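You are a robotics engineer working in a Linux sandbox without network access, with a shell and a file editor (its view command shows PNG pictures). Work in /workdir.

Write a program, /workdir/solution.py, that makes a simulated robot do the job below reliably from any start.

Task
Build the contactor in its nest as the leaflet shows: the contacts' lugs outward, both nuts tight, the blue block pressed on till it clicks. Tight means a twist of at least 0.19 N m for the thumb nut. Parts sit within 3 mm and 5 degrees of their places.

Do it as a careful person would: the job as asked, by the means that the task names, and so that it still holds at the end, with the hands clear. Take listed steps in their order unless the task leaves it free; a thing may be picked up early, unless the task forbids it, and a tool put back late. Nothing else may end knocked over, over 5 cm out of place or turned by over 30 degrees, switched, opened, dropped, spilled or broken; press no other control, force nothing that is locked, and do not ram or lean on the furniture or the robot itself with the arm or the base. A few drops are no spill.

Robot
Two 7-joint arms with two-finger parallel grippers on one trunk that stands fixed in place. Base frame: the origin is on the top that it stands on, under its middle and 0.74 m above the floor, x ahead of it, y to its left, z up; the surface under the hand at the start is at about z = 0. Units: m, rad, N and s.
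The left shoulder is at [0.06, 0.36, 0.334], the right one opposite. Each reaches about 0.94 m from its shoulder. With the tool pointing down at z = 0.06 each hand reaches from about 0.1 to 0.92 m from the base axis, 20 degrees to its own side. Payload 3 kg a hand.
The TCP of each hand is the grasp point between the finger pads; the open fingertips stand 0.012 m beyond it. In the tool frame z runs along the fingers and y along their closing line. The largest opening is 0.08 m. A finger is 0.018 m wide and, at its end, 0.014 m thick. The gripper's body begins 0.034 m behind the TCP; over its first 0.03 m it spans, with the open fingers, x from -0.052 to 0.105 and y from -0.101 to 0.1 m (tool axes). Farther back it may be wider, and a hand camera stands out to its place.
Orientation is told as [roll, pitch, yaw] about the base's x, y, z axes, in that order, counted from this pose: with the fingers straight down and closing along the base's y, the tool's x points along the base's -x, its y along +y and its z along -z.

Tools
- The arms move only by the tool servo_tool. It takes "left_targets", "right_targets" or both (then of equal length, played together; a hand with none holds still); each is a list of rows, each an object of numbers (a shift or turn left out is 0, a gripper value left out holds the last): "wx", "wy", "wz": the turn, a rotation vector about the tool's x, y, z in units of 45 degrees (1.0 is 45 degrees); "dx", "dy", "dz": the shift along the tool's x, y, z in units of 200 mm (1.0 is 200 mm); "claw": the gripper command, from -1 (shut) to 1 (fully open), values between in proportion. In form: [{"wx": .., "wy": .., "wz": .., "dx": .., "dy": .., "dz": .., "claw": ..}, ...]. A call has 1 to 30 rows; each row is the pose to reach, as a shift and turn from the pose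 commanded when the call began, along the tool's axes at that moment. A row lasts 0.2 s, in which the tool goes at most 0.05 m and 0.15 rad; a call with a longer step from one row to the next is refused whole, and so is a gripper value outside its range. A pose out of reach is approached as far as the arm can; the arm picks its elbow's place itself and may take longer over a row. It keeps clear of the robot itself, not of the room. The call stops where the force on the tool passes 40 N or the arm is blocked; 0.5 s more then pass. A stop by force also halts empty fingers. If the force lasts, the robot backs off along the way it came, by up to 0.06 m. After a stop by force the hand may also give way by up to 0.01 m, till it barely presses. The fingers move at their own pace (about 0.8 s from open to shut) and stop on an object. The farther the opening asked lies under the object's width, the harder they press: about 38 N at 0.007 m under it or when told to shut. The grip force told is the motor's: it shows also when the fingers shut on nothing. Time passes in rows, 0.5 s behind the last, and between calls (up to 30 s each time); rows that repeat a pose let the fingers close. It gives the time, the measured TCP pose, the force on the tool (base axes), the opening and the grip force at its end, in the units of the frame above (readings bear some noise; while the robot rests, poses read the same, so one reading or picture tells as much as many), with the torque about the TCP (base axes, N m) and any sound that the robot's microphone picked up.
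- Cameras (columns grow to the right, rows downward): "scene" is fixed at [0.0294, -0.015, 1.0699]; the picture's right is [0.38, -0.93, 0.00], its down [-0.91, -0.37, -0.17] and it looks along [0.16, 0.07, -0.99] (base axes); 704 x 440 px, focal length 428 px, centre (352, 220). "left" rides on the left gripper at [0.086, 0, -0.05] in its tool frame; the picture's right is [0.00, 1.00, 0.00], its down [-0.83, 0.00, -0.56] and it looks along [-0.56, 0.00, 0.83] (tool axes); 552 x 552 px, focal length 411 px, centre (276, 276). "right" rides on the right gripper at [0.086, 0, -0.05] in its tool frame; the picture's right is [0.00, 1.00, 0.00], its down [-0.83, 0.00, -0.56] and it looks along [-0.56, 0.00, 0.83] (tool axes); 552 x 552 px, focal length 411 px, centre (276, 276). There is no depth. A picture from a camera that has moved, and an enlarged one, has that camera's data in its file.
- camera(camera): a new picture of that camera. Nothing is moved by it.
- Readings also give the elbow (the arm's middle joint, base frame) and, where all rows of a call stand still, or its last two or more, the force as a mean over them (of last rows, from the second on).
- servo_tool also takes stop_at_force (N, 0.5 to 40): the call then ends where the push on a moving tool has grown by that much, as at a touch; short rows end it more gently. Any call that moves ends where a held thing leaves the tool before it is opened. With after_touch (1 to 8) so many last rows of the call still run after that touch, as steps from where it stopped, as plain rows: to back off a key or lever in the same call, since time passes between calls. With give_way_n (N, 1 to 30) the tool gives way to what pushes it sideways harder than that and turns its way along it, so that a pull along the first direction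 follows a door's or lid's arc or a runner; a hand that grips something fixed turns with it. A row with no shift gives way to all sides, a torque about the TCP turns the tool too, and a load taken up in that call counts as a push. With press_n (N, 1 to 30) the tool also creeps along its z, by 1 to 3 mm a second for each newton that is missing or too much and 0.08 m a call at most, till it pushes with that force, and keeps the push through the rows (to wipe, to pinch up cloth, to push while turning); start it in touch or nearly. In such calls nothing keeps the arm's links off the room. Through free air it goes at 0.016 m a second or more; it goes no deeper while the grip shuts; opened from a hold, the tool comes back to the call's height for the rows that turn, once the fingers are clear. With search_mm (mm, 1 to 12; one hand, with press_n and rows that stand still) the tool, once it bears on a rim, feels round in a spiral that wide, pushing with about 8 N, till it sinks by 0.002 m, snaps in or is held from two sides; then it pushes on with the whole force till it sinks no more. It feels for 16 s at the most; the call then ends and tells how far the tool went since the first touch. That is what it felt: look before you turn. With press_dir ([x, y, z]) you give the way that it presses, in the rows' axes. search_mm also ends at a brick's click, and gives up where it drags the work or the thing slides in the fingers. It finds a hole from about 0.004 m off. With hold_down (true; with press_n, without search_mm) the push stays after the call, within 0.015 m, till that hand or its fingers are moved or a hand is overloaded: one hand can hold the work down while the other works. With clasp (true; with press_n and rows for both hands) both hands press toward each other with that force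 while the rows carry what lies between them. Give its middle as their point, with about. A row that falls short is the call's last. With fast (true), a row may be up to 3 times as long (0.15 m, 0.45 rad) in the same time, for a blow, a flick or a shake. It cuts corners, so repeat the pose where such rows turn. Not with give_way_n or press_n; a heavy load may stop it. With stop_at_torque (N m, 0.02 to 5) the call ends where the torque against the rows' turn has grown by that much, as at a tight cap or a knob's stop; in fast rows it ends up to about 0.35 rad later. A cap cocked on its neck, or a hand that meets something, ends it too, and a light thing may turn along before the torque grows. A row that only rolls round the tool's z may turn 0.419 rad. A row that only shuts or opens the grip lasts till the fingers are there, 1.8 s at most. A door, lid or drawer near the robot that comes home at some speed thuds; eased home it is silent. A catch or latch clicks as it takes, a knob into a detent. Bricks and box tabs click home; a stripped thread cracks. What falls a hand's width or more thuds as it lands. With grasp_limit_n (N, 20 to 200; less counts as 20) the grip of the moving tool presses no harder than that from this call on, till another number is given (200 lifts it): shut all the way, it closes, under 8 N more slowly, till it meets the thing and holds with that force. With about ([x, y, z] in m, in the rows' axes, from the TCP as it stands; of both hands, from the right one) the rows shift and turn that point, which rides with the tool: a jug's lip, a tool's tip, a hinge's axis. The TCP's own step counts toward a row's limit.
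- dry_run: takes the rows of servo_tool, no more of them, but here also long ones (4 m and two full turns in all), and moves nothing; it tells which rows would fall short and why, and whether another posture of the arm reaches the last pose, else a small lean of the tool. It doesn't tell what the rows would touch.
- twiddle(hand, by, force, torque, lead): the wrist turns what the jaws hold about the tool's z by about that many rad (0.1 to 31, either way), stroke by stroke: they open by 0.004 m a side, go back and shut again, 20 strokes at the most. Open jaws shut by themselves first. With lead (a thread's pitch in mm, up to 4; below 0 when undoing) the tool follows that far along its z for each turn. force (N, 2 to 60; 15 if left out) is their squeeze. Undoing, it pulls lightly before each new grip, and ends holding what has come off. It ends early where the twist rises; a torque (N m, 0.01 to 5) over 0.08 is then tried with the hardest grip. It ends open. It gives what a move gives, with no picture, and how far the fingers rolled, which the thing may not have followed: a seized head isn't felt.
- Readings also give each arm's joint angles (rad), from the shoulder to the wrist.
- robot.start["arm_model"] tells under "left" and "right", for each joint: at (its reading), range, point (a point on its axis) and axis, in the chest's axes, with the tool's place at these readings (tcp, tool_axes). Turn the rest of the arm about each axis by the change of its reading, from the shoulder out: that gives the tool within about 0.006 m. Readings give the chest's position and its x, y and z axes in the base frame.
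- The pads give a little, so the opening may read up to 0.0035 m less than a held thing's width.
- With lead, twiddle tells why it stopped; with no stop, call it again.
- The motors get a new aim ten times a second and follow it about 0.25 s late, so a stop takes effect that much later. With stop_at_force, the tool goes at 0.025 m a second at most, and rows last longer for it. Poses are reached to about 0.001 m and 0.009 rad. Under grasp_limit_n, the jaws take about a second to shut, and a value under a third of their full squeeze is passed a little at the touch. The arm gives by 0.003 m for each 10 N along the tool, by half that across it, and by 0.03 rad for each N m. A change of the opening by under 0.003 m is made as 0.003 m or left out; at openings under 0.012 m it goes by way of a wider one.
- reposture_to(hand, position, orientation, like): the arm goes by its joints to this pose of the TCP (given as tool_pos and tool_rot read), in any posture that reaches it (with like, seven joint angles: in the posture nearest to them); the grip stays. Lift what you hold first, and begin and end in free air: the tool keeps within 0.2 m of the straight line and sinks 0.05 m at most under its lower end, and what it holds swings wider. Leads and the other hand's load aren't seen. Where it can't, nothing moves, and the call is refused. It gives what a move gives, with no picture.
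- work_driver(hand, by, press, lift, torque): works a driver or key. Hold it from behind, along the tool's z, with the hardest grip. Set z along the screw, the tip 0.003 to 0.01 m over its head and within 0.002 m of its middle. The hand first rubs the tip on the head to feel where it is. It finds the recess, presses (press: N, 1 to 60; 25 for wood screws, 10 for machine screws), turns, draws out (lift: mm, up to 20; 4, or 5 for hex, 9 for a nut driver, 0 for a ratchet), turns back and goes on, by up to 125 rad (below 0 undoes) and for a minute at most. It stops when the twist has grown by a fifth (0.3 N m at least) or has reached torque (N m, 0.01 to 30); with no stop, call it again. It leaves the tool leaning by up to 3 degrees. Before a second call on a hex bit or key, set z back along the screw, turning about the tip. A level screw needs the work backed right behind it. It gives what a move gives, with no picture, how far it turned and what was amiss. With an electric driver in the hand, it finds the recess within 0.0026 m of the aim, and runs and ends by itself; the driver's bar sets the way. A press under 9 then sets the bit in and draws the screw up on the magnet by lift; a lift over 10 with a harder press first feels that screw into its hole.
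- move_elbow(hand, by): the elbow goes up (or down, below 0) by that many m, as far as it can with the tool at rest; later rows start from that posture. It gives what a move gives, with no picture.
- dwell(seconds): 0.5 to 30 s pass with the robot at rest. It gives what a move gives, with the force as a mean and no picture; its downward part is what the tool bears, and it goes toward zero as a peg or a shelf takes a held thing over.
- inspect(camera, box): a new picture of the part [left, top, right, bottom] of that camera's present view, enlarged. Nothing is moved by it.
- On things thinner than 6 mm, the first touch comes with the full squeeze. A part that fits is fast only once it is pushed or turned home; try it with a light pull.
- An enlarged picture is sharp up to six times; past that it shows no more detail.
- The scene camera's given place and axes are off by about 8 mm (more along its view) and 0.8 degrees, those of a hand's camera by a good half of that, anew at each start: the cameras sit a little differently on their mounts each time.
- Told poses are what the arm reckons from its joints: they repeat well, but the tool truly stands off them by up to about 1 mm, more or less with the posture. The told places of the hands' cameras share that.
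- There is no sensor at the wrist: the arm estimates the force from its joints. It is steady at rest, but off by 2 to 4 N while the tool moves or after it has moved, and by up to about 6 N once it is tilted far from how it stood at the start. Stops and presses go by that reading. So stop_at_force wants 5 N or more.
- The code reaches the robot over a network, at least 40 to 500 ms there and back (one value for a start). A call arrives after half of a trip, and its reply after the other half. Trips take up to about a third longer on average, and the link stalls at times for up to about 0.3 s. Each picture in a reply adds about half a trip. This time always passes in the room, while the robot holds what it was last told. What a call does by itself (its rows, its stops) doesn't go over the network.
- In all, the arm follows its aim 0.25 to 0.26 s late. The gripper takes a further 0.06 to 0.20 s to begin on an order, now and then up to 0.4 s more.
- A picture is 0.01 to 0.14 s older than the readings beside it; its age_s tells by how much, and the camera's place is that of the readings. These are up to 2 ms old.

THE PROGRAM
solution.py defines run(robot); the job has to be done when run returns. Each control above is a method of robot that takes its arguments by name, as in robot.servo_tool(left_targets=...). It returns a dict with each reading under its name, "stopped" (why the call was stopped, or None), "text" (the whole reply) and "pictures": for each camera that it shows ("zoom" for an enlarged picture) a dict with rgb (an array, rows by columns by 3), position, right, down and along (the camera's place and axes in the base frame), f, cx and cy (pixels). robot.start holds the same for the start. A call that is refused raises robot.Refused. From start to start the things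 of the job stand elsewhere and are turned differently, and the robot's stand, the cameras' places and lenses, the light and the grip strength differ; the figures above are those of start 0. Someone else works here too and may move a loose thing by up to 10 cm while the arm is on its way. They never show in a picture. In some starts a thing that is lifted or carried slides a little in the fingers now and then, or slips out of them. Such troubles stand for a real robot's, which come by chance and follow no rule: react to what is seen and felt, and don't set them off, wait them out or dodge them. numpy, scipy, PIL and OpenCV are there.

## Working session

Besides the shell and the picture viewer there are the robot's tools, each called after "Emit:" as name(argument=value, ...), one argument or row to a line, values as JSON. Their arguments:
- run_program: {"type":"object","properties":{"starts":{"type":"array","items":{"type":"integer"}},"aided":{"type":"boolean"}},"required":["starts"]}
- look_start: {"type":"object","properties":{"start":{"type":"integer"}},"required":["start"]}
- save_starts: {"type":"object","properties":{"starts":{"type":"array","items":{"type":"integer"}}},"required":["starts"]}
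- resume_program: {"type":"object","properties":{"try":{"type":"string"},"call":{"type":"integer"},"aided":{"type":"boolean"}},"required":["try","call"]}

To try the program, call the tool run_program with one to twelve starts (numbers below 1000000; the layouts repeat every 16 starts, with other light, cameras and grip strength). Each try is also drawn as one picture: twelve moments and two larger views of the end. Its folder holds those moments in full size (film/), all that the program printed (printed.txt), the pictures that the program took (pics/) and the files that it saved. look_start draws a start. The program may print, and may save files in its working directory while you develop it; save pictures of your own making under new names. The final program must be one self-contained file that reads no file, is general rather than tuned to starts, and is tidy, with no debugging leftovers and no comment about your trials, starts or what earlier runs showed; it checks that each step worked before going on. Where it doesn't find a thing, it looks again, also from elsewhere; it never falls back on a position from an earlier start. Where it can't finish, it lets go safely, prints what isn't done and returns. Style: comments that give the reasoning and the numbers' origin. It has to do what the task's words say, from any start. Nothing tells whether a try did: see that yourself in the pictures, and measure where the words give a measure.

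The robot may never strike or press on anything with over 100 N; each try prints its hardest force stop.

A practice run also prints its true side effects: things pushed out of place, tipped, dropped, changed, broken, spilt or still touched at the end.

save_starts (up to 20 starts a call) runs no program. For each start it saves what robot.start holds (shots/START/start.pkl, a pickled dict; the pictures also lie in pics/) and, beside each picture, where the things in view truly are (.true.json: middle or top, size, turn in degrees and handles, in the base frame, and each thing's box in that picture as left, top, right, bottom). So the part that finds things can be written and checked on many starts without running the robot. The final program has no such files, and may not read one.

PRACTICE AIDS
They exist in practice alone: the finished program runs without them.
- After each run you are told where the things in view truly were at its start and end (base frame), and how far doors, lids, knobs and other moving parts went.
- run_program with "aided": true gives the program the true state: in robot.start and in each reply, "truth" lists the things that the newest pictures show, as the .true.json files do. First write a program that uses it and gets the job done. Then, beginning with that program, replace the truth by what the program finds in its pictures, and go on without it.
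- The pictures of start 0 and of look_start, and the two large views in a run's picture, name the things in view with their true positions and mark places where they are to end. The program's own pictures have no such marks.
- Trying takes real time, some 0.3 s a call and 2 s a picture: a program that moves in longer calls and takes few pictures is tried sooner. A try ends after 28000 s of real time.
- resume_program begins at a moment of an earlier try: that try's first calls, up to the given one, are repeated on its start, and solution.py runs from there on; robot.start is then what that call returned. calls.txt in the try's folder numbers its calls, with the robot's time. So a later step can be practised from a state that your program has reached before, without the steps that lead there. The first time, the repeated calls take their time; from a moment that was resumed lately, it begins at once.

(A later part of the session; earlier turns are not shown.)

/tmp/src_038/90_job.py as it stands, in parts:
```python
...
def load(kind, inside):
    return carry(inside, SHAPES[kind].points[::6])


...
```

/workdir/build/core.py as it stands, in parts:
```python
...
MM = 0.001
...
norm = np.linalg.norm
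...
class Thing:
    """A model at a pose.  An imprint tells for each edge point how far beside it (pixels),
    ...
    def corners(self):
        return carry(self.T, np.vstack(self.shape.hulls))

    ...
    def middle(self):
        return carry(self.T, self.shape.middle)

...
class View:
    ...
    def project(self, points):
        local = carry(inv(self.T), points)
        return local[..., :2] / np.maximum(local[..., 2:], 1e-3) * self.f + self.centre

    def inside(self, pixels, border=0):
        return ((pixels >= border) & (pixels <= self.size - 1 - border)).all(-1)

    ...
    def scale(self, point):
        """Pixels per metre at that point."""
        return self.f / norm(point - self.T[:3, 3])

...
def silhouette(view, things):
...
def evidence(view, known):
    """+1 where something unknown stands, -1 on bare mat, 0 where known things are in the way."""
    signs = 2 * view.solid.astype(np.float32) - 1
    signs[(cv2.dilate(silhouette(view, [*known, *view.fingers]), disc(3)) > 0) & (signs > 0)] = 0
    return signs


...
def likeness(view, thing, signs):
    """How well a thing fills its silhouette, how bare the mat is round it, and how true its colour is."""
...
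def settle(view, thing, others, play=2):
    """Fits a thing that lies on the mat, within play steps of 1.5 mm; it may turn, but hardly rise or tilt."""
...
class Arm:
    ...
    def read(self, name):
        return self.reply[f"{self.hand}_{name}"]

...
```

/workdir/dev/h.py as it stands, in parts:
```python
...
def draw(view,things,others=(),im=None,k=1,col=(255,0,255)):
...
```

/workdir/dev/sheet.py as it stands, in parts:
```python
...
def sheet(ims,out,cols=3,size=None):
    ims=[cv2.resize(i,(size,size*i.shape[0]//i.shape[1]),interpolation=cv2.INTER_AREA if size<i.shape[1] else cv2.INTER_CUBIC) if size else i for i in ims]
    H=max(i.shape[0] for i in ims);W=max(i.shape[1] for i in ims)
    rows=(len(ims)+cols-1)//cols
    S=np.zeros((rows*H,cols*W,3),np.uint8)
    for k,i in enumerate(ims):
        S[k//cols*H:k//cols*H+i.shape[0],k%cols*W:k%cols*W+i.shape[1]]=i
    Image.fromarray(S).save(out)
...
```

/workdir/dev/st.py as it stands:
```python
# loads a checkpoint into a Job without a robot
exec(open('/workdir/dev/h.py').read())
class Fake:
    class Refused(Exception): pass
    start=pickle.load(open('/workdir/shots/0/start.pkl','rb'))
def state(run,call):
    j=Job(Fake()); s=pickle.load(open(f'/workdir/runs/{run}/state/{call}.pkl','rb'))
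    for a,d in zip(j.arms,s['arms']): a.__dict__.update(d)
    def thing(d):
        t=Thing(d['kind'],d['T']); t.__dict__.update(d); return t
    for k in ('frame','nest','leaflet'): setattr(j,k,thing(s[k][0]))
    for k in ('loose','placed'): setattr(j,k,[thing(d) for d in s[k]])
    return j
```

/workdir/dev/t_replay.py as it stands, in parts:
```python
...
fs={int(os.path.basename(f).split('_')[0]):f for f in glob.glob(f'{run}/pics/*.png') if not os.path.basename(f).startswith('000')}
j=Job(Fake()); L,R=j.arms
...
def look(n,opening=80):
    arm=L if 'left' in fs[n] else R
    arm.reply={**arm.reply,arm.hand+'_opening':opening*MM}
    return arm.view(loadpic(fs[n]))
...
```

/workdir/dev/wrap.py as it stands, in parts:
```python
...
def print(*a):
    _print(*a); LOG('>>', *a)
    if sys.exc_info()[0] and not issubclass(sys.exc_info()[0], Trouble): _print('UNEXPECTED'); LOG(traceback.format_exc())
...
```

```bash
cd /workdir; cat src/90_job.py
```

```text
# ---------------------------------------------------------------- planning

def hover(plan):
    """Where the hand waits over a part: the fingertips some 50 mm up, over any loose part."""
    hand = plan.part.T @ plan.grip.T
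    return raised(hand, max(0.065, plan.part.top() + 0.025) - hand[2, 3])


def offer(plan):
    """Where the hand first holds a part over its target."""
    return raised(plan.target @ plan.grip.T, (25 if plan.drop is None else STEP_OF[plan.part.kind].clear) * MM)


def set_downs(relief, plan, spots):
    """The plan, completed with each of these spots that it has room for; each with its cost and the spot's number."""
    yaw = yaw_of(plan.part.T @ plan.grip.T)
    for number, spot in enumerate(spots):
        target = spot @ plan.grip.leaves
        for cost, _ in picks(relief, plan.arm, target, [plan.grip]):
            spin = abs(wrap(yaw_of(target @ plan.grip.T) - yaw))
            yield cost + 0.3 * spin, number, plan._replace(target=target, drop=None)


def cargo(kind, inside):
    """Points of a held part, in the hand's frame."""
    return carry(inside, SHAPES[kind].points[::6])


class Planner(Bench):
    """Chooses which arm takes which part, how, and where to."""

    def __init__(self, robot):
        super().__init__(robot)
        self.failures = Counter()       # grips that went wrong, so that others are tried next
        self.shunned = []               # spots that turned out not to be bare, or hard to take a part from

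    def open_seats(self, step):
        seats = [self.frame.T @ flat(x * MM, y * MM, z * MM, yaw * DEG) for x, y, z, yaw in step.seats]
        taken = [part.seat[:3, 3] for part in self.placed if part.kind == step.kind]
        return [seat for seat in seats if all(norm(seat[:3, 3] - place) > 0.01 for place in taken)]

    def relief_for(self, step, others=()):
        """The bench as it will be when a step begins."""
        earlier = STEPS[:STEPS.index(step)]
        built = [Thing(before.kind, seat) for before in earlier for seat in self.open_seats(before)]
        return Relief([*self.fixed, *built, *others])

    def handicap(self, arm, grip):
        """Changing arms costs a little; a grip that has failed, more."""
        return 0.7 * arm.parked + 1.5 * self.failures[arm, grip.T.tobytes()]

    def reaches(self, arm, part, grip, relief):
        """Tries a grip on a part in a dry run."""
        self.clear_for(arm)
        there = relief.route(arm, arm.aim, hover(Plan(arm, part, grip)))
        return there and arm.can([*thinned(there), part.T @ grip.T], grip.opening)

    def workable(self, plan, relief):
        """Tries the whole of a plan in a dry run."""
        arm, grip = plan.arm, plan.grip
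        self.clear_for(arm)
        there = relief.route(arm, arm.aim, hover(plan))
        over = there and relief.route(arm, hover(plan), offer(plan), cargo(plan.part.kind, inv(grip.T)))
        if not over:
            return False
        poses = [*thinned(there), plan.part.T @ grip.T, hover(plan), *thinned(over), plan.target @ grip.T]
        return arm.can(poses, grip.opening)

    def choose(self, rated, relief, count=30):
        """The cheapest plan that its arm can carry out."""
        plans = cheapest(((cost + self.handicap(plan.arm, plan.grip), plan) for cost, plan in rated), count)
        for arm in dict.fromkeys(plan.arm for plan in plans):
            for plan in plans:
                if plan.arm is arm and self.workable(plan, relief):
                    return plan
        return None

    def seating_plan(self, parts):
        """A plan that takes one of these parts straight to a seat."""
        relief, seats = self.relief(), self.open_seats(STEP_OF[parts[0].kind])
        rated = (pair for arm in self.arms for part in parts for pair in direct_plans(relief, arm, part, seats))
        return self.choose(rated, relief)

    def fetch_plan(self, part, choice, shunned=()):
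        """A plan that sets a part down where it can be taken straight to its seat, or that turns a fallen one back."""
        step, relief = STEP_OF[part.kind], self.relief()
        rated = [(cost + self.handicap(arm, grip), (arm, grip)) for arm in self.arms
                 for cost, grip in picks(relief, arm, part.T, choice(part))]
        if not rated:
            return None
        others = [other for other in self.loose if other is not part]
        without, later, seats = Relief(self.fixed + others), self.relief_for(step, others), self.open_seats(step)
        spots = free_spots(without, part.kind, part.T[:3, 3], [*self.shunned, *shunned])

        @lru_cache(None)
        def worth(number, rest):
            """What the next move would cost from a spot: to the seat or, if it is still not upright, another turn."""
            ahead = Thing(part.kind, spots[number] @ rests(part.kind)[rest].T)
            moves = (picks(without, arm, ahead.T, grips(ahead)) if rest else direct_plans(later, arm, ahead, seats)
                     for arm in self.arms)
            return min((cost for cost, _ in itertools.chain(*moves)), default=np.inf)

        for arm, grip in cheapest(rated, 100):
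            if self.reaches(arm, part, grip, relief):
                plans = ((cost + worth(number, grip.rest), plan)
                         for cost, number, plan in set_downs(without, Plan(arm, part, grip), spots))
                plan = self.choose(itertools.islice((pair for pair in plans if pair[0] < np.inf), 30), relief, 8)
                if plan:
                    return plan
        return None

    def unblocking_plan(self, part, choice):
        """A plan that fetches away a neighbour which stands in the way of a good grip on a part."""
        alone = Relief([*self.fixed, part])
        neighbours = {other: Relief([other]) for other in self.loose
                      if other is not part and norm(other.T[:2, 3] - part.T[:2, 3]) < 0.3}
        rated = []
        for arm in self.arms:
            for cost, grip in picks(alone, arm, part.T, choice(part)):
                blockers = [other for other, relief in neighbours.items()
                            if relief.tightness(arm, part.T @ grip.T, grip.opening) is None]
                if blockers:
                    rated.append((cost + len(blockers), (arm, grip, blockers)))
        # A leaning hand takes up to 0.25 m of room.
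        fetch = lru_cache(None)(lambda other: self.fetch_plan(other, choice, [(part.T[:3, 3], 0.27)]))
        return first(fetch(other) for arm, grip, blockers in cheapest(rated, 40)
                     if self.reaches(arm, part, grip, alone) for other in blockers)

    def freeing_plan(self, parts):
        """A plan that moves one of these parts, or what is in its way; the usual grips are tried first."""
        return first(planner(part, choice) for choice in (grips, all_grips)
                     for planner in (self.fetch_plan, self.unblocking_plan) for part in parts)

    def hemmed_in(self, part):
        """Whether the growing contactor would take the room that a hand needs for this part."""
        step = STEP_OF[part.kind]
        # Till the rails are on, it hardly outgrows the frame; and a hand takes no more room than 0.22 m.
        if STEPS.index(step) <= 3 or norm(part.T[:2, 3] - self.frame.T[:2, 3]) > 0.22:
            return False
        later = self.relief_for(step, [part])
        return not any(any(picks(later, arm, part.T, grips(part, False))) for arm in self.arms)


# ----------------------------------------------------------------- the job

# The aims, in the hand's x and y, of one try after another to seat a part.  The camera looks slantwise along x,
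# and is least sure that way: a held part stands some 0.3 mm nearer to it than it seems.  Bores have 0.6 mm of play.
SHIFTS = (np.array([(0, 0), (0, 0), (-0.9, 0), (0.9, 0), (0, -0.8), (0, 0.8)]) - (0.3, 0)) * MM


def attempt(action, *arguments):
    """Says whether an action went through.  A setback is reported; a dead end is passed on."""
    try:
        action(*arguments)
    except DeadEnd:
        raise
    except SETBACKS as trouble:
        print("Setback:", trouble)
        return False
    return True


class Job(Planner):
    """Carries the plans out, checks each one, and recovers from setbacks."""

    def __init__(self, robot):
        super().__init__(robot)
        self.plan = None        # the plan being carried out
        self.inside = None      # its part's pose in the hand's frame, while it is held
        self.imprint = None     # how its edges showed when it was taken
        self.misses = 0         # plans begun since a part was last lifted

    # -- taking and setting down

    def sight(self, view, part):
        """Brings a part's pose up to date; says whether the view showed enough to tell that, or that it is gone."""
        if part.propped():
            if self.at_frame(part.middle()):
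                self.register(view, [Thing(part.kind, part.T)])
            poses = lattice(span(2, 1.5), span(2, 1.5), 0, 0, 0, 0) @ part.T
            sureness, T = best_fit(view, part, poses, spread(1, 1, 0.5, 1, 1, 1), self.besides(part), 0.75)
            part.T = T if sureness > 0.45 else part.T
            return sureness > 0.45
        sure = part in self.note(view)
        if part in self.loose and part.kind in self.fallen:
            self.reconsider(view, part)
        return sure or part not in self.loose

    def stand_over(self, plan):
        if not self.travel(plan.arm, hover(plan), opening=plan.grip.opening):
            raise Trouble(f"no clear way to the {plan.part.kind}")
        return plan.arm.look()

    def approach(self, plan):
        """Brings the open fingers round a part, after a look.  Gives False where it no longer lies as planned."""
        arm, part, grip = plan.arm, plan.part, plan.grip
        planned = part.T

        def as_planned():
            return (part in self.loose and norm(untwist(inv(planned) @ part.T) / spread(8, 8, 8, 8, 8, 8)) < 1
                    and self.relief().tightness(arm, part.T @ grip.T, grip.opening) is not None)

        view = self.stand_over(plan)
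        if not self.sight(view, part):      # a leaning hand has a long part half out of its view
            wider = self.look_from(arm, round_about(part.middle(), yaw_of(arm.aim), 0.24))
            if wider:
                self.sight(wider, part)
                view = self.stand_over(plan) if as_planned() else wider
        for last in (False, False, True):
            if not as_planned():
                return False
            hand = part.T @ grip.T
            goal = arm.eased(arm.corrected(arm.seen(view), hand), (1, 2, 3))    # the jaws have 5 mm to spare
            sideways = norm(goal[:2, 3] - arm.aim[:2, 3])
            arm.move([raised(goal, max(0.0, part.top() + 0.018 - hand[2, 3]))])
            if sideways < 3 * MM or last:
                break
            view = arm.look()
            self.sight(view, part)
        if arm.feel(goal, 4 * MM):
            if arm.aim[2, 3] - goal[2, 3] > 2 * MM:
                raise Trouble(f"the fingers met something over the {part.kind}")
            arm.rise(2 * MM)        # tips that bear on something would drag as they shut
        return True

    def measure_grip(self, plan):
        """The pads have squared the part up, and it still lies where it lay: the best time to measure it."""
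        view, kind = plan.arm.look(), plan.part.kind
        if plan.part.propped() and self.at_frame(plan.part.middle()):
            self.register(view, [Thing(kind, plan.part.T)])
        hand, planned = plan.arm.seen(view), plan.part.T @ plan.grip.T
        ground = flat(*hand[:2, 3], 0, yaw_of(hand))
        part = Thing(kind, ground @ inv(flat(*planned[:2, 3], 0, yaw_of(planned))) @ plan.part.T)
        poses = ground @ lattice(span(6, 1), span(2, 1), 0, 0, 0, 0) @ inv(ground) @ part.T
        sureness, part.T = best_fit(view, part, poses, part.freedom(1.5, 0.25, 2), self.assembly, 0.6)
        if sureness > 0.4:
            return inv(hand) @ part.T, imprint_of(view, part, self.assembly)
        if plan.drop is None:       # to be set down on the mat, it need not be known so well
            return inv(plan.grip.T), None
        raise Trouble(f"the {kind} is not to be seen in the fingers")

    def grasp(self, plan):
        """Shuts the fingers, measures how the part lies in them, and lifts it."""
        arm, grip = plan.arm, plan.grip
        if arm.grip(0) or arm.opening < 1 or grip.width and abs(arm.opening - grip.width + 1) > 4:
            raise Trouble(f"the fingers closed to {arm.opening:.1f} mm on the {plan.part.kind}")
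        self.inside, self.imprint = self.measure_grip(plan) if grip.width else (inv(grip.T), None)
        self.loose.remove(plan.part)
        self.misses = 0
        arm.rise(0.04, 0.015)

    def gripping(self):
        return self.inside is not None and self.plan.arm.opening > max(1.0, self.plan.grip.width - 5)

    def held(self, view):
        """Measures how the part lies in the fingers now; gives it as a thing in that view."""
        hand, others = view.arm.seen(view), self.assembly
        part = Thing(self.plan.part.kind, hand @ self.inside, self.imprint)
        if not self.gripping():
            raise Trouble(f"the {part.kind} has slipped out of the fingers")
        if self.imprint is not None and len(view.visible(part, others)) > 0.4 * len(view.visible(part, ())):
            if follow(view, part, others) < 0.35:
                self.imprint = None
                raise Trouble(f"the {part.kind} has turned in the fingers")
            self.inside = inv(hand) @ part.T
        return part

    def bring(self, plan):
        if not self.travel(plan.arm, offer(plan), load=cargo(plan.part.kind, self.inside)):
            raise Trouble(f"no clear way with the {plan.part.kind}")

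    def let_go(self, plan):
        plan.arm.grip(release(plan.grip))
        self.inside = None
        plan.arm.rise(max(0.02, offer(plan)[2, 3] + 0.015 - plan.arm.aim[2, 3]), 0.015)

    def set_down(self, plan):
        """Sets the held part down on the mat, by touch."""
        arm, grip, relief = plan.arm, plan.grip, self.relief()
        self.bring(plan)
        view = arm.look()
        part = self.held(view)
        self.note(view, [part])
        landed = Thing(part.kind, plan.target @ inv(grip.leaves) @ rests(part.kind)[grip.rest].T)
        unknown = evidence(view, [*self.fixed, *self.loose, part])[silhouette(view, [landed]) > 0] > 0
        # A part whose pose in the fingers is not known may itself show as something unknown.
        if self.crowded(landed) or self.imprint is not None and unknown.sum() > 0.1 * unknown.size:
            self.shunned.append((landed.T[:3, 3], 0.07))
            raise Trouble(f"the spot for the {part.kind} is not bare")
        hand = plan.target @ inv(self.inside)
        if relief.tightness(arm, hand, release(grip)) is None:      # no room to make up for a slide in the fingers
            hand = plan.target @ grip.T
        goal = arm.corrected(arm.seen(view), hand)
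        if not arm.feel(raised(goal, 6 * MM), 4 * MM):
            arm.feel(raised(goal, -1.5 * MM))
        self.let_go(plan)
        self.loose.append(landed)
        self.note(arm.look())

    # -- building in

    def base_of(self, plan):
        """The part that bears the plan's seat; None where the frame does."""
        bases = [part for part in self.placed if part.kind == STEP_OF[plan.part.kind].base]
        return min(bases, key=lambda part: norm(part.T[:3, 3] - plan.target[:3, 3]), default=None)

    def seat_of(self, plan):
        base = self.base_of(plan)
        return flat(*base.T[:3, 3], yaw_of(base.T)) @ inv(base.seat) @ plan.target if base else plan.target

    def compare(self, plan):
        """Looks; gives the view, the hand's pose, and the pose that would seat its part."""
        view = plan.arm.look()
        if self.register(view, [Thing(plan.part.kind, plan.arm.seen(view) @ self.inside)]) < 0.3:
            raise Trouble("the frame is not to be seen where it stood")
        self.held(view)
        if tilt_of(self.inside) > 10 * DEG:     # the fingers would no longer fit in beside the seat
            raise Trouble(f"the {plan.part.kind} hangs askew in the fingers")
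        return view, plan.arm.seen(view), self.seat_of(plan) @ inv(self.inside)

    def offset(self, now, wanted):
        """How far the held part is off its seat, for a pair of hand poses from compare."""
        return ((now - wanted) @ self.inside)[:3, 3]

    def line_up(self, plan, heights, shift):
        """Comes down over the seat by stages, correcting at each; gives the aim that will seat the part."""
        arm = plan.arm
        for height in heights:
            _, now, wanted = self.compare(plan)
            wanted = wanted @ flat(*shift)
            goal = arm.corrected(now, wanted)
            off, askew = norm(self.offset(now, wanted)[:2]), norm(untwist(inv(now) @ wanted)[3:])
            if now[2, 3] - wanted[2, 3] < heights[-1] + 1.5 * MM and off < 0.75 * MM and askew < 0.7 * DEG:
                break
            across = [raised(goal, arm.aim[2, 3] - goal[2, 3])] if off > 2 * MM else []
            arm.move([*across, raised(goal, height)], stride=0.01, stop_at_force=2 * TOUCH)
        return goal

    def lower(self, plan, goal):
        """Goes down toward the seat by touch; gives how far the part is then seen to be over it."""
        step = STEP_OF[plan.part.kind]
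        # The carrier rocks on its spring too lightly to be felt.  So a bridge first goes
        # just past its post's tip, and only goes on if the carrier is seen to have stayed put.
        rocks = step.base == "carrier"
        lowest = plan.drop or -1 * MM
        for height in ((step.entry - 4) * MM, lowest) if rocks else (lowest,):
            stopped = plan.arm.feel(raised(goal, height))
            view, now, wanted = self.compare(plan)
            around = [*self.assembly, Thing(step.kind, now @ self.inside)]
            if rocks and support(view, self.base_of(plan), around) < 0.45:
                return step.entry * MM
            if stopped:
                break
        return self.offset(now, wanted)[2]

    def insert(self, plan):
        """Brings the held part onto its seat, till it is there by touch and by sight."""
        arm, step = plan.arm, STEP_OF[plan.part.kind]
        over = (step.entry + 2.5) * MM
        # A nut rests on the first turn of the thread, 4.5 mm up; the block on its catch, 1 mm up.
        enough = {"nut": 7, "block": 2.5}.get(step.kind, 1.5) * MM + plan.drop
        for number, shift in enumerate(SHIFTS):
            goal = self.line_up(plan, ([] if number else [over + 5 * MM]) + [over] * 4, shift)
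            left = self.lower(plan, goal)
            if left >= enough and step.kind in SNUG:
                arm.grope()
                left = self.offset(*self.compare(plan)[1:])[2]
            if left < enough:
                return
            arm.rise(goal[2, 3] + over - arm.aim[2, 3], 5 * MM)
        raise Trouble(f"the {step.kind} stops {left / MM:.0f} mm over its seat")

    def sitting(self, plan, view, heights):
        """For a part that was let go at its seat: its support and pose at each of these heights (mm)."""
        kind = plan.part.kind
        self.register(view, [Thing(kind, self.seat_of(plan))])
        # Its pin or walls leave a part about 0.6 mm of play.
        freedom, found = spread(0.6, 0.6, 0.3, 0.7, 0.7, 2 * bool(PERIODS[kind])), []
        for height in heights:
            part = Thing(kind, raised(self.seat_of(plan), height * MM))
            poses = part.T @ lattice(span(1, 0.8), span(1, 0.8), 0, 0, 0, 0)
            found.append(best_fit(view, part, poses, freedom, self.assembly, 0.5, 3))
        return found

    def centre_on_nut(self, plan):
        """Sets the open fingers level with the nut again, and round its axis; gives its height over the seat."""
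        arm = plan.arm
        for _ in range(3):
            view = arm.look()
            sureness, T = max(self.sitting(plan, view, range(7)), key=rating_of)
            if sureness > 0.5:
                hand = arm.seen(view)
                arm.move([arm.corrected(hand, flat(*T[:2, 3], T[2, 3] + plan.grip.T[2, 3], yaw_of(hand)))])
                return T[2, 3] - plan.target[2, 3]
            # The wrist turns toward the middle of its range, for a look from another side.
            arm.move([arm.aim @ flat(yaw=-0.7 * arm.side * np.sign(arm.wrists(arm.aim[None])[1][0]))])
        raise Trouble("a nut is not to be seen on its stud")

    def run_down(self, plan):
        """Runs the nut down its stud with a light twist."""
        arm, off_centre, self.inside = plan.arm, abs(self.inside[0, 3]), None
        if off_centre > 1.5 * MM:
            arm.grip(plan.grip.opening)
            self.centre_on_nut(plan)
        for _ in range(10):     # the thread takes 35 rad, and a call ends after some 15
            bound = arm.screw(31, 0.08, 15)
            down = self.centre_on_nut(plan) < 2 * MM
            if bound and down:
                return
            if bound:           # it has caught askew
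                arm.screw(-4, 0.3, 60)
        raise Trouble("a nut does not run down its stud")

    def tighten(self, plan):
        """Twists with the hardest grip till the wrist has twice felt well over the 0.19 N m asked."""
        felt = 0
        # The pads slip near 0.4 N m; a weak grip may have to do with less than 0.3.
        for torque in (0.3, 0.3, 0.3, 0.3, 0.26, 0.26, 0.26, 0.23, 0.23, 0.23):
            felt += plan.arm.screw(2, torque, 60)
            if felt == 2:
                return
            self.centre_on_nut(plan)
        raise Trouble("a nut does not get tight")

    def fasten(self, plan):
        try:
            self.run_down(plan)
            self.tighten(plan)
        except SETBACKS as trouble:     # a nut that is on its thread cannot be lifted off for a new start
            raise DeadEnd(trouble) from None

    def press(self, plan):
        """Presses the block on till it is heard to click; a push fit takes 30 N at the most."""
        for force in (20, 30):
            if not plan.arm.clicked():
                plan.arm.push(force)
        if not plan.arm.clicked():
            raise Trouble("the block does not click")

    def check(self, plan, done):
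        """Books a part that has left the fingers, if it is seen to sit and nothing else is to be done to it.

        One that hangs higher on its pin, or is not fastened, is loose again.
        """
        arm, kind, perched = plan.arm, plan.part.kind, []
        view = arm.look()
        for roll in (0.6, -1.2, 2, None):
            (sureness, T), *higher = found = self.sitting(plan, view, (0, 3.5, 6, 9, 12))
            perched.append(max(higher if done else found, key=rating_of))
            # The spring's bright wire shows its edges poorly.
            if done and sureness > max(0.45 if kind == "spring" else 0.55, perched[-1][0] - 0.05):
                part = Thing(kind, T)
                part.seat = plan.target
                self.placed.append(part)
                return True
            if roll:
                view = self.look_from(arm, round_about(plan.target[:3, 3], yaw_of(arm.aim) + roll, 0.18)) or arm.look()
        sureness, T = max(perched, key=rating_of)
        if sureness > 0.55:
            self.loose.append(Thing(kind, T))
        return False

    def build_in(self, plan):
        kind = plan.part.kind
        self.bring(plan)
        plan.arm.sounds.clear()
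        self.insert(plan)
        if kind == "nut":
            self.fasten(plan)
        if kind == "block":
            self.press(plan)
        self.let_go(plan)
        if not self.check(plan, True):
            raise (DeadEnd if kind in FASTENED else Trouble)(f"the {kind} is not to be seen sitting in its place")

    # -- the order of work

    def carry_out(self, plan):
        self.plan = plan
        self.misses += 1
        if self.approach(plan):
            self.grasp(plan)
            if plan.drop is None:
                self.set_down(plan)
            else:
                self.build_in(plan)
        else:
            self.failures[plan.arm, plan.grip.T.tobytes()] += 0.3
        self.plan = None

    def put_back(self):
        """Sets the held part down on the nearest free spot."""
        arm, kind, relief = self.plan.arm, self.plan.part.kind, self.relief()
        spots = free_spots(relief, kind, arm.aim[:3, 3], self.shunned)
        rated = ((cost, plan) for cost, _, plan in set_downs(relief, self.plan, spots))
        for plan in cheapest(itertools.islice(rated, 60)):
            way = relief.route(arm, arm.aim, offer(plan), cargo(kind, self.inside))
            if way and arm.can([*thinned(way), plan.target @ plan.grip.T]):
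                return self.set_down(plan)
        raise Trouble(f"there is no spot to set the {kind} down")

    def back_off(self):
        """Takes the hand up clear after a setback; fingers that hold nothing open first."""
        arm = self.plan.arm
        if not self.gripping():
            self.inside = None
            arm.grip(max(arm.opening, release(self.plan.grip)))
        arm.rise(max(0.0, (0.17 if self.at_frame(arm.aim[:3, 3]) else 0.07) - arm.aim[2, 3]), 0.01)

    def recover(self):
        """Frees the hand after a setback, and finds the part again."""
        plan, arm = self.plan, self.plan.arm
        self.failures[arm, plan.grip.T.tobytes()] += 1
        if self.misses:
            self.shunned.append((plan.part.T[:3, 3], 0.07))
        over_seat = self.inside is not None and plan.drop is not None and norm((arm.aim - offer(plan))[:2, 3]) < 0.03
        self.back_off()
        if self.gripping():
            self.put_back()
        elif not (over_seat and self.check(plan, plan.part.kind not in FASTENED)):
            self.loose = [part for part in self.loose if part is not plan.part]
            self.find_again(plan.part.kind, arm.aim[:3, 3])
        self.plan = None

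    def next_plan(self, step):
        """The next thing to do toward a step: to build a part in, to fetch one nearer, or to make room."""
        for arm in self.arms:
            if abs(arm.read("joint angles")[2]) > 1.3:      # the elbow has drifted aside
                self.park(arm)
        if not any(part.kind == step.kind for part in self.loose):
            self.find_again(step.kind, self.frame.middle())
        # First to go are parts that lie on others, and those that the contactor will hem in.
        plan = self.freeing_plan([part for part in self.loose if part.propped() and part.kind != step.kind])
        if not plan and not self.placed:
            plan = first(self.fetch_plan(part, grips) for part in self.loose if self.hemmed_in(part))
        parts = [part for part in self.loose if part.kind == step.kind]
        if not parts:
            raise DeadEnd(f"no further {step.kind} is to be seen")
        parts = [part for part in parts if part.propped()] or parts
        if not plan and self.misses > 2:    # something hinders the way from here, so a part is moved elsewhere
            plan = self.freeing_plan(parts)
        plan = plan or self.seating_plan(parts) or self.freeing_plan(parts)
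        if not plan:        # they are looked for anew, in case they were misjudged
            self.loose = [part for part in self.loose if part not in parts]
            self.find_again(step.kind, parts[0].middle())
            raise Trouble(f"no {step.kind} can be taken from where it lies")
        return plan

    def advance(self, step):
        if self.plan:       # the last one was broken off
            self.recover()
        else:
            self.carry_out(self.next_plan(step))

    def add_part(self, step):
        """Works till one more part of this step sits."""
        count, setbacks = len(self.placed), 0
        for _ in range(40):
            setbacks += not attempt(self.advance, step)
            if len(self.placed) > count:
                return
            if setbacks > 7:
                break
        raise Trouble(f"no further {step.kind} could be built in")

    def work(self):
        if not any(attempt(self.take_stock) for _ in range(3)):
            raise Trouble("the bench could not be surveyed")
        for step in STEPS:
            while self.open_seats(step):
                self.add_part(step)

    def withdraw(self):
        """Leaves nothing in the fingers, and takes both hands clear."""
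        if self.plan:
            with suppress(*SETBACKS):
                self.back_off()
                if self.gripping():
                    self.put_back()
        if self.gripping():     # it found no free spot: the part is lowered till it rests, where the hand is
            with suppress(*SETBACKS):
                self.plan.arm.feel(raised(self.plan.arm.aim, -self.plan.arm.aim[2, 3]), 5 * MM)
            with suppress(*SETBACKS):
                self.plan.arm.grip(release(self.plan.grip))
        for arm in self.arms:
            with suppress(*SETBACKS):
                self.park(arm)


def run(robot):
    job = Job(robot)
    try:
        job.work()
        print("The contactor is built.")
    except Trouble as trouble:
        left = ", ".join(f"{count} x {kind}" for kind, count in job.wanted().items())
        print(f"Not finished: {trouble}.  Not built in: {left}.")
    job.withdraw()
```

```bash
cd /workdir; cat src/40_finding.py; cat dev/t_replay.py
```

```text
# ---------------------------------------------------------- finding things

def fill(canvas, outlines, value=1):
    for pixels in outlines:
        corners = np.round(np.clip(pixels, -2e4, 2e4) * 16).astype(np.int32)
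        cv2.fillConvexPoly(canvas, cv2.convexHull(corners), value, shift=4)
    return canvas


def plugged(mask):
    """Fills a mask's holes: bores count as part of the thing round them, as they do in View.solid."""
    outlines, _ = cv2.findContours(mask, cv2.RETR_EXTERNAL, cv2.CHAIN_APPROX_SIMPLE)
    return cv2.drawContours(mask, outlines, -1, 1, cv2.FILLED)


def disc(radius):
    return cv2.getStructuringElement(cv2.MORPH_ELLIPSE, (2 * radius + 1, 2 * radius + 1))


def shrunk(image, factor):
    return cv2.resize(image, None, fx=factor, fy=factor, interpolation=cv2.INTER_AREA)


def silhouette(view, things):
    canvas = np.zeros_like(view.solid)
    for thing in things:
        hulls = (carry(thing.T, hull) for hull in thing.shape.hulls)
        ahead = [view.project(hull) for hull in hulls if carry(inv(view.T), hull)[:, 2].max() > 0]
        canvas |= plugged(fill(np.zeros_like(canvas), ahead))
    return canvas


def stencil(outlines, rim):
    """A silhouette and the band round it, and where their picture begins."""
    everything = np.vstack(outlines)
    corner = np.floor(everything.min(0)).astype(int) - rim - 1
    size = np.ceil(everything.max(0)).astype(int) + rim + 2 - corner
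    inner = plugged(fill(np.zeros(size[::-1], np.uint8), [pixels - corner for pixels in outlines]))
    return inner, cv2.dilate(inner, disc(rim)) - inner, corner


def best_match(signs, inner, band):
    match = cv2.matchTemplate(signs, np.float32(inner / inner.sum() - band / band.sum()) / 2, cv2.TM_CCORR)
    _, score, _, place = cv2.minMaxLoc(match)
    return score, np.array(place)


def window(image, corner, size):
    """A cut-out that may reach over the picture's border, where it is zero."""
    return cv2.warpAffine(image, np.c_[np.eye(2), -corner], tuple(int(n) for n in size), flags=cv2.INTER_NEAREST)


def evidence(view, known):
    """+1 where something unknown stands, -1 on bare mat, 0 where known things are in the way."""
    signs = 2 * view.solid.astype(np.float32) - 1
    signs[(cv2.dilate(silhouette(view, [*known, *view.fingers]), disc(3)) > 0) & (signs > 0)] = 0
    return signs


def tinted(tint, kind):
    """How well a tint suits a kind of thing.  Glare washes a colour out, so strong colours get more tolerance."""
    return np.exp(-(norm(tint - TINTS[kind], axis=-1) / (0.3 + 0.8 * norm(TINTS[kind]))) ** 4)


def likeness(view, thing, signs):
    """How well a thing fills its silhouette, how bare the mat is round it, and how true its colour is."""
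    outlines = [view.project(carry(thing.T, hull)) for hull in thing.shape.hulls]
    if not view.inside(np.vstack(outlines)).any():
        return 0.0, 0.0, 0.0
    inner, band, corner = stencil(outlines, max(2, int(4 * MM * view.scale(thing.T[:3, 3]))))
    cut, tint = (window(image, corner, inner.shape[::-1]) for image in (signs, view.tint))
    mine = (inner > 0) & (cut > 0)
    if not mine.any():
        return cut[inner > 0].mean(), 0.0, 0.0
    return cut[inner > 0].mean(), -cut[band > 0].mean(), tinted(np.median(tint[mine], 0), thing.kind)


def guesses(view, signs, blob, kind, rest):
    """The poses of a thing, lying on the mat like rest, whose silhouettes match a blob best."""
    shape = SHAPES[kind]
    middle = carry(rest, shape.middle)
    pixel, area = blob.mean(0), len(blob)
    spot = view.ground(pixel, middle[2])
    shrink = min(1.0, 45 / area ** 0.5)
    small = shrunk(signs, shrink)
    play = int(np.ptp(blob, axis=0).max() * shrink * 0.4) + 2
    period = PERIODS[kind] if abs(rest[2, 2]) > 0.95 else 360
    yaws, found = np.arange(0, max(period, 1), 7.5) * DEG, []
    for yaw in yaws:
        T = flat(*spot, yaw) @ pose(-middle) @ rest
        outlines = [(view.project(carry(T, hull)) + 0.5) * shrink - 0.5 for hull in shape.hulls]
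        if not 0.12 < cv2.contourArea(cv2.convexHull(np.vstack(outlines).astype(np.float32))) / area / shrink ** 2 < 3:
            found.append((-1, T))
            continue
        inner, band, corner = stencil(outlines, 3)
        cut = window(small, corner - play, np.array(inner.shape[::-1]) + 2 * play)
        score, place = best_match(cut, inner, band)
        found.append((score, pose(view.ground(pixel + (place - play) / shrink, middle[2]) - spot) @ T))
    scores = np.array([score for score, _ in found])
    peaks = (scores >= np.roll(scores, 1)) & (scores >= np.roll(scores, -1)) & (scores > max(0.55, scores.max() - 0.1))
    return [found[i][1] for i in np.argsort(-scores) if peaks[i]][:4]


def settle(view, thing, others, play=2):
    """Fits a thing that lies on the mat, within play steps of 1.5 mm; it may turn, but hardly rise or tilt."""
    blur, freedom = max(0.75, 0.8 / (MM * view.scale(thing.T[:3, 3]))), thing.freedom(3, 0.1, 5)
    steps, place = span(play, 2 * blur), pose(thing.T[:3, 3])
    poses = place @ lattice(steps, steps, 0, 0, 0, span(freedom[3:].any(), 3)) @ inv(place) @ thing.T
    sureness, thing.T = best_fit(view, thing, poses, freedom, others, blur, play - 1)
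    return sureness


def rate(view, thing, signs, others):
    """Fits a thing that lies on the mat.  Gives its rating by silhouette, colour and edges, and its merit.

    The rating favours a face with few edges; the merit counts the edges that are borne out, against those that are not.
    """
    sureness = settle(view, thing, others)
    filled, bare, colour = likeness(view, thing, signs)
    outline = (filled + bare) / 2 * colour
    merit = outline ** 2 * (sureness - 0.35) * len(view.visible(thing, others)) * (0.8 if thing.rest() else 1)
    return outline * sureness ** 0.5, merit


def identify(view, signs, blob, choice, known):
    """The thing that explains a blob best, out of a choice of kinds and rests, with its rating."""
    # From too far off nothing can be told; a part shows at least 150 square mm, and the stand under 70000.
    scale = MM * view.scale(view.ground(blob.mean(0))) if len(blob) >= 100 else 0
    if scale <= 0.6 or not 150 < len(blob) / scale ** 2 < 70000:
        return 0, None
    things = (Thing(kind, T) for kind, rest in choice for T in guesses(view, signs, blob, kind, rest))
    rated = [(*rate(view, thing, signs, known), thing) for thing in things if likeness(view, thing, signs)[2] > 0.3]
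    rating, merit, best = max(rated, key=rating_of, default=(0, 0, None))
    # Which way up it lies is decided by merit, among the rests that rate nearly as well.
    rivals = [(more, thing) for less, more, thing in rated
              if less > 0.8 * rating and thing.kind == best.kind and thing.rest() != best.rest()]
    return rating, max([(merit, best), *rivals], key=rating_of)[1]


def find(view, kinds, known, fallen=()):
    """The things of these kinds that a picture shows beside the known ones, each with its rating.

    Kinds named in fallen may lie any way up.
    """
    signs, found = evidence(view, known), []
    count, labels = cv2.connectedComponents(cv2.morphologyEx(np.uint8(signs > 0), cv2.MORPH_OPEN, disc(2)))
    choice = [(kind, rest.T) for kind in kinds for rest in rests(kind)[:None if kind in fallen else 1]]
    for label in range(1, count):
        for _ in range(3):      # things that overlap in the picture make one blob
            rating, best = identify(view, signs, np.argwhere((labels == label) & (signs > 0))[:, ::-1], choice, known)
            if rating < 0.3:
                break
            found.append((rating, best))
            signs = evidence(view, [*known, *(thing for _, thing in found)])
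    return found


def attitudes(kind):
    """The ways in which a part may be turned as it lies on others: up to 45 degrees off a rest."""
    tilts = [T for T in lattice(0, 0, 0, span(3, 15), span(3, 15), 0) if tilt_of(T) < 48 * DEG]
    for rest in rests(kind):
        period = PERIODS[kind] if abs(rest.T[2, 2]) > 0.95 else 360
        for angle, tilt in itertools.product(range(0, period or 1, 15), tilts):
            yield (tilt @ flat(yaw=angle * DEG) @ rest.T)[:3, :3]


def discount(view, known):
    """Dims the edges in a view's grain that the known things account for."""
    lines = np.zeros(view.solid.shape, np.uint8)
    for thing in known:
        _, pixels, normals = view.edges(thing, view.visible(thing, known))
        for pixel, along in zip(pixels, 2 * normals[:, ::-1] * (1, -1)):
            cv2.line(lines, *np.round([pixel - along, pixel + along]).astype(int).tolist(), 1, 3)
    view.grain = view.grain * (1 - np.float32(0.8) * lines[..., None])


def suspects(view, kind, point, known):
    """Rough guesses, from one picture, at a part that lies anyhow near point; the likeliest first."""
    shape, signs, eye = SHAPES[kind], evidence(view, known), view.T[:3, 3]
    # The part is made 44 pixels long, so that half a step of turn moves its ends by about three.
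    shrink = 44 / (norm(shape.high - shape.low) * view.scale(point))
    colour = np.where(signs < 0, -1, tinted(view.tint, kind) * (3 + signs) / 4 - 0.2)
    image = shrunk(np.float32(np.dstack([view.grain, colour])), shrink)
    # All stamps are laid on all places within 80 mm that have some of the part's colour.
    centre, reach = view.project(point) * shrink, int(0.08 * view.scale(point) * shrink)
    cut = window(cv2.GaussianBlur(image, (0, 0), 1), np.round(centre) - reach - 24, [2 * reach + 48] * 2)
    patches = np.lib.stride_tricks.sliding_window_view(cut, (48, 48, 3))[:, :, 0]
    promise = cv2.blur(cut[..., 2].clip(0) * norm(cut[..., :2], axis=2), (25, 25))[24:-23, 24:-23]
    y, x = np.unravel_index(np.argsort(-promise, None)[:2500], promise.shape)
    turns, stamps = list(attitudes(kind)), []
    for axes in turns:
        thing, stamp = Thing(kind, pose(point - axes @ shape.middle, axes)), np.zeros((48, 48, 3), np.float32)
        _, pixels, normals = view.edges(thing, view.visible(thing, ()))
        inner = fill(np.zeros((48, 48), np.uint8),
                     [view.project(carry(thing.T, hull)) * shrink - centre + 24 for hull in shape.hulls])
        band = cv2.dilate(inner, disc(3)) - inner
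        stamp[..., 2] = 0.25 * (inner / inner.sum() - band / band.sum())
        cells = np.clip(np.round(pixels * shrink - centre + 24).astype(int), 0, 47)
        doubled = np.c_[normals[:, 0] ** 2 - normals[:, 1] ** 2, 2 * normals.prod(1)]
        np.add.at(stamp[..., :2], (cells[:, 1], cells[:, 0]), doubled / max(len(cells), 1))
        stamps.append(stamp.ravel())
    scores = np.array(stamps) @ patches[y, x].reshape(len(x), -1).T
    for i in np.argsort(-scores.max(1)):
        best = scores[i].argmax()
        spot = view.ground(view.project(point) + (np.array([x[best], y[best]]) - reach) / shrink, point[2])
        # Seen in another direction, a part looks the same if it is turned along with the line of sight.
        axes = turn(*np.cross(unit(point - eye), unit(spot - eye))) @ turns[i]
        yield Thing(kind, pose(spot - axes @ shape.middle, axes))


def best_move(views, thing, moves, blur):
    """Of these moves about a thing's middle, the one that suits all views best: its rating, and the thing so moved."""
    poses = pose(thing.middle()) @ moves @ pose(-thing.middle()) @ thing.T
    scores = sum(scan(view, thing, poses, (), blur) for view in views)
    return scores.max(), Thing(thing.kind, poses[scores.argmax()])


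def pinned(views, thing, known):
    """Fits a suspect to all views, from coarse to fine.  Gives its support, and the thing."""
    size = norm(thing.shape.high - thing.shape.low) / MM
    for step in (6, 4, 2):
        moves = lattice(*[span(1, step * size / 150)] * 3, *[span(1, step)] * 3)
        thing = best_move(views, thing, moves, step * size / 200)[1]
    fit(views, {thing: spread(2, 2, 2, 4, 4, 4)}, known, (1.5, 1.2, 1, 0.7, 0.5, 0.5))
    # It cannot lie within another thing or the mat, and about a third of its edges have to be in sight.
    inner = thing.middle() + 0.85 * (carry(thing.T, thing.shape.points) - thing.middle())
    clash = np.mean(sum(other.shape.holds(carry(inv(other.T), inner)) for other in known) + (inner[:, 2] < 0) > 0)
    twin = any(other.kind == thing.kind and norm(other.middle() - thing.middle()) < 4 * MM for other in known)
    marks = np.concatenate([borne_out(view, thing, known) for view in views])
    return marks.sum() / max(len(marks), 0.33 * len(inner) * len(views)) - clash - twin, thing


def find_propped(views, kind, point, known):
    """The best pose that several views bear out for a part that lies anyhow near point, and its support."""
    size, rough, starts = norm(SHAPES[kind].high - SHAPES[kind].low) / MM, [], []
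    for view in views:
        discount(view, known)
    for view in views:
        for thing in itertools.islice(suspects(view, kind, point, known), 200):
            # One view does not tell the depth, nor the tilt well; the others do.
            ray = unit(thing.middle() - view.T[:3, 3])
            moves = np.array([pose(depth * MM * ray) for depth in span(16, 2.5)])
            rough.append(best_move(views, thing, moves, size / 40))
    for _, thing in sorted(rough, key=rating_of, reverse=True):
        if all(norm(untwist(inv(other.T) @ thing.T) / spread(10, 10, 10, 25, 25, 25)) > 1 for other in starts):
            starts.append(thing)
        if len(starts) == 20:
            break
    return max((pinned(views, thing, known) for thing in starts), key=rating_of, default=(0, None))


def follow(view, part, others):
    """Follows a held part by its imprint, as the camera rides with the fingers.  Gives the support.

    Between the pads a part can slide and swing about the closing line, and turn a little about the hand's axis.
    """
    hand = view.fingers[0].T
    inside, pads = inv(hand) @ part.T, hand @ flat(z=-8 * MM)
    freedom = np.kron(np.eye(2), abs(inside[:3, :3].T)) @ spread(2, 0.6, 2, 0.6, 2, 1.4)
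    freedom[5] *= bool(PERIODS[part.kind])
    fit([view], {part: 0.15 * freedom}, others, (0.7, 0.5, 0.3, 0.2))
    sureness, trial = support(view, part, others), Thing(part.kind, part.T, part.imprint)
    if sureness < 0.55:     # of a part that slid, only the edges along the slide stay put
        # A wider search would offer the edges of like parts beneath.
        for count, stride in ((3, 1.4), (3, 0.5)):
            slips = lattice(span(count, stride), 0, span(count, stride), 0, span(4, 2 * stride), span(2, 2 * stride))
            best, trial.T = best_fit(view, trial, pads @ slips @ inv(pads) @ trial.T, freedom, others, stride / 2, 10)
        if best > sureness + 0.15:
            sureness, part.T = best, trial.T
    return sureness


def sighted(view, thing, others=()):
    """Where a big thing shows in a picture whose camera may be up to 18 mm off; gives the support too."""
    poses = view.T @ lattice(span(9, 2), span(9, 2), span(1, 10), 0, 0, 0) @ inv(view.T) @ thing.T
    return best_fit(view, thing, poses, spread(4, 4, 4, 0.5, 0.5, 1), others, 1.3)


def calibrated(views, stand):
    """Corrects views of the stand, and its pose; gives the camera mount's correction and the poorest view's support."""
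    corners = np.array(list(itertools.product(*zip(stand.shape.low, stand.shape.high))))
    sightings = []
    for view in views:
        sureness, T = sighted(view, stand)
        if sureness > 0.4:
            sightings.append((view, view.project(carry(T, corners))))
    if len(sightings) < 2:
        return np.eye(4), 0.0
    # The mounts are told to be off by some 5 mm (more along the view) and half a degree; each pose, by under 1 mm.
    mount_spread, stand_spread = spread(5, 5, 8, 0.5, 0.5, 0.5), spread(10, 10, 0, 0, 0, 3)

    def misses(values):
        mount, T = twist(values[:6] * mount_spread), stand.T @ twist(values[6:] * stand_spread)
        gaps = [view.project(carry(view.T @ inv(view.T @ mount) @ T, corners)) - pixels for view, pixels in sightings]
        return np.r_[values, np.ravel(gaps) / 2]        # a sighting is good to about two pixels

    values = least_squares(misses, np.zeros(12), loss="soft_l1").x
    mount, stand.T = twist(values[:6] * mount_spread), stand.T @ twist(values[6:] * stand_spread)
    for view in views:
        view.T = view.T @ mount
    mount = mount @ fit(views, {stand: stand_spread}, (), (2, 1.5, 1.2, 1, 0.7, 0.5),
                        spread(0.4, 0.4, 0.4, 0.04, 0.04, 0.04), mount_spread)
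    return mount, min(support(view, stand) for view in views)


def find_leaflet(views):
    """The leaflet faces the robot, and its foot is a patch of the mat that no view shows bare."""
    cell, origin = 3 * MM, np.array([0.3, -0.8])
    x, y = np.meshgrid(origin[0] + cell * np.arange(220), origin[1] + cell * np.arange(534))
    seen = np.array([cv2.remap(evidence(view, []), np.float32(view.project(np.dstack([x, y, 0 * x]))), None,
                               cv2.INTER_NEAREST) for view in views])
    signs = np.where(seen.min(0) < 0, -1, seen.max(0))
    found = []
    for yaw in np.arange(60, 121, 2) * DEG:
        inner, band, corner = stencil([carry(flat(yaw=yaw), SHAPES["leaflet"].hulls[0])[:, :2] / cell], 5)
        score, place = best_match(signs, inner, band)
        found.append((score, flat(*(origin + (place - corner) * cell), 0, yaw)))
    score, T = max(found, key=rating_of)
    return Thing("leaflet", T) if score > 0.25 else None


exec(open('/workdir/dev/st.py').read())
run='/workdir/runs/046_start101'
fs={int(os.path.basename(f).split('_')[0]):f for f in glob.glob(f'{run}/pics/*.png') if not os.path.basename(f).startswith('000')}
j=Job(Fake()); L,R=j.arms
def close(arm,n):
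    ks=[k for k in sorted(fs) if k>=n]; t=[[loadpic(fs[ks[2*y+x]]) for x in (0,1)] for y in (0,1)]
    return arm.view({**t[0][0],'rgb':np.vstack([np.hstack([a['rgb'] for a in r]) for r in t])})
def look(n,opening=80):
    arm=L if 'left' in fs[n] else R
    arm.reply={**arm.reply,arm.hand+'_opening':opening*MM}
    return arm.view(loadpic(fs[n]))
if __name__=='__main__':
    print(sorted(fs)[:26])
    views=[close(L,10),close(L,16),close(R,28),close(R,35)]
    stands=[s for v in views for s in find(v,['stand'],[])]; T=max(stands,key=rating_of)[1].T
    j.frame,j.nest=Thing('frame',T),Thing('nest',T)
    for arm,ns in ((R,(44,47,51,54)),(L,(66,70,73))):
        vs=[look(n) for n in ns]; stand=Thing('stand',j.frame.T); m,s=calibrated(vs,stand); print(s,f6(m))
        arm.mount=arm.mount@m; j.frame.T=j.nest.T=stand.T
        fit(vs,{j.frame:spread(0.7,0.7,0,0,0,0.7),j.nest:spread(0.7,0.7,0,0,0,0.7)})
    for v in views: v.T=v.told@v.arm.mount
    j.leaflet=find_leaflet(views); fit(views,{j.leaflet:spread(4,4,0,0,0,1.5)},reaches=(8,6,4,3))
    fd=[f for v in views for f in find(v,j.wanted(),j.fixed)]
    j.merge(fd)
    for r,t in sorted(fd,key=lambda f:f[1].kind): 
        if t in j.loose or t.kind in('contact','block'): print('%.2f'%r,t.kind,pp(t.T),t in j.loose)
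    print(j.missing())
    pickle.dump(dict(m=[a.mount for a in j.arms],fixed=[j.frame.T,j.nest.T,j.leaflet.T],loose=[(t.kind,t.T) for t in j.loose]),open('/tmp/rep101.pkl','wb'))
    im=draw(views[3],j.loose); sheet([im],'/workdir/view/a.png',1)
```

```bash
cd /workdir; cat > /tmp/t_rep2.py <<'E'
__name__='x'
exec(open('/workdir/dev/t_replay.py').read())
S=pickle.load(open('/tmp/rep101.pkl','rb'))
for a,m in zip(j.arms,S['m']): a.mount=m
j.frame,j.nest,j.leaflet=Thing('frame',S['fixed'][0]),Thing('nest',S['fixed'][1]),Thing('leaflet',S['fixed'][2])
loose=[Thing(k,T) for k,T in S['loose']]
c=min((t for t in loose if t.kind=='contact'),key=lambda t:norm(t.T[:2,3]-(0.243,-0.66)))
print(pp(c.T))
for t in loose: print(t.kind,pp(t.T))
for n in sorted(fs):
    if n<100 or 'zoom' in fs[n] or 'scene' in fs[n]: continue
    v=look(n)
    if v.inside(v.project(c.corners())).all():
        signs=evidence(v,j.fixed)
        tr=Thing(c.kind,c.T); s=settle(v,tr,j.fixed+[t for t in loose if t is not c],5)
        f,_,col=likeness(v,tr,signs)
        print(n,os.path.basename(fs[n]),'scale %.2f sure %.2f filled %.2f col %.2f hidden %.2f old %.2f'%(MM*v.scale(c.T[:3,3]),s,f,col,np.mean(signs[silhouette(v,[c])>0]==0),likeness(v,c,signs)[0]),v.project(c.middle()).round())
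E
python3 /tmp/t_rep2.py
```

```text
(243.7,-660.3,-0.0) yaw 42.4 tilt 0.0
contact (398.4,-467.3,0.0) yaw -98.1 tilt 0.0
bridge (403.9,-252.2,0.0) yaw 159.5 tilt 0.0
block (35.1,-532.2,-0.0) yaw 128.0 tilt 0.0
contact (161.0,-160.9,-0.0) yaw -177.4 tilt 0.0
rail (174.1,-34.6,0.0) yaw 152.9 tilt 0.0
nut (409.9,-322.5,-0.0) yaw 0.0 tilt 0.0
contact (374.6,-591.2,0.0) yaw -95.9 tilt 0.0
contact (421.8,-532.2,-0.0) yaw -160.6 tilt 0.0
spring (106.0,-237.7,-0.0) yaw 0.0 tilt 0.0
bridge (228.5,-349.9,0.0) yaw 30.2 tilt 0.0
contact (353.9,-135.0,0.0) yaw -38.1 tilt 0.0
nut (231.4,-510.0,0.0) yaw -0.0 tilt 0.0
bridge (302.3,-473.5,-0.0) yaw 72.7 tilt 0.0
rail (290.3,109.9,0.0) yaw 81.7 tilt 0.0
carrier (110.6,67.0,0.0) yaw 129.7 tilt 0.0
coil (279.7,227.7,0.0) yaw 76.6 tilt 0.0
contact (243.7,-660.3,-0.0) yaw 42.4 tilt 0.0
chute (353.6,-72.0,0.1) yaw 0.4 tilt 0.0
224 224_left.png scale 0.74 sure 0.67 filled 0.67 col 1.00 hidden 0.00 old 0.59 [328. 443.]
231 231_left.png scale 0.74 sure 0.61 filled 0.54 col 1.00 hidden 0.00 old 0.58 [327. 438.]
236 236_left.png scale 0.74 sure 0.18 filled -1.00 col 0.00 hidden 0.00 old -1.00 [390. 440.]
242 242_left.png scale 0.75 sure 0.16 filled 0.57 col 0.75 hidden 0.00 old -0.31 [398. 489.]
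248 248_left.png scale 0.45 sure 0.25 filled -0.18 col 0.86 hidden 0.00 old -0.20 [157. 476.]
254 254_left.png scale 0.45 sure 0.24 filled -0.47 col 0.78 hidden 0.00 old -0.99 [158. 469.]
717 717_right.png scale 2.81 sure 0.79 filled 0.94 col 1.00 hidden 0.00 old 0.78 [333. 314.]
719 719_right.png scale 3.36 sure 0.89 filled 0.96 col 1.00 hidden 0.00 old 0.77 [335. 379.]
723 723_right.png scale 3.61 sure 0.77 filled 0.99 col 1.00 hidden 0.00 old 0.90 [341. 421.]
```

```bash
cd /workdir; cat >> /tmp/t_rep2.py <<'E'
ims=[]
for n in (224,236,242,248):
    v=look(n); ims.append(draw(v,loose+j.fixed)); print(n,pp(v.T))
sheet(ims,'/workdir/view/a.png',2)
E
python3 /tmp/t_rep2.py | tail -4; sed -n 218,258p runs/046_start101/calls.txt | cut -c1-200
```

```text
224 (88.0,-129.4,70.5) yaw 9.7 tilt 118.4
236 (105.7,-127.5,70.4) yaw 0.1 tilt 118.1
242 (107.2,-127.9,24.0) yaw -0.4 tilt 118.8
248 (481.8,227.7,50.7) yaw -0.4 tilt 118.8
218 303.6 s servo_tool
219 304.6 s servo_tool
220 306.1 s servo_tool
221 306.2 s camera
222 307.2 s dry_run
223 307.4 s dry_run
224 310.6 s servo_tool
225 310.8 s camera
226 312.2 s servo_tool
227 313.9 s servo_tool
228 314.9 s servo_tool
229 315.0 s camera
230 316.6 s servo_tool
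231 316.7 s dry_run
232 321.8 s servo_tool
233 321.9 s camera
234 323.2 s servo_tool
235 323.4 s camera
236 324.5 s servo_tool
237 324.9 s camera
238 327.0 s servo_tool
239 327.1 s camera
240 328.3 s servo_tool
241 329.7 s servo_tool
242 329.9 s camera
243 330.3 s dry_run
244 336.2 s servo_tool
245 341.3 s reposture_to
246 341.6 s dry_run
247 342.5 s dry_run
248 342.6 s dry_run
249 349.3 s servo_tool
250 351.3 s servo_tool
251 351.4 s camera
252 352.4 s dry_run
253 353.2 s dry_run
254 353.4 s dry_run
255 356.5 s servo_tool
256 356.6 s camera
257 357.0 s dry_run
258 358.1 s servo_tool
```

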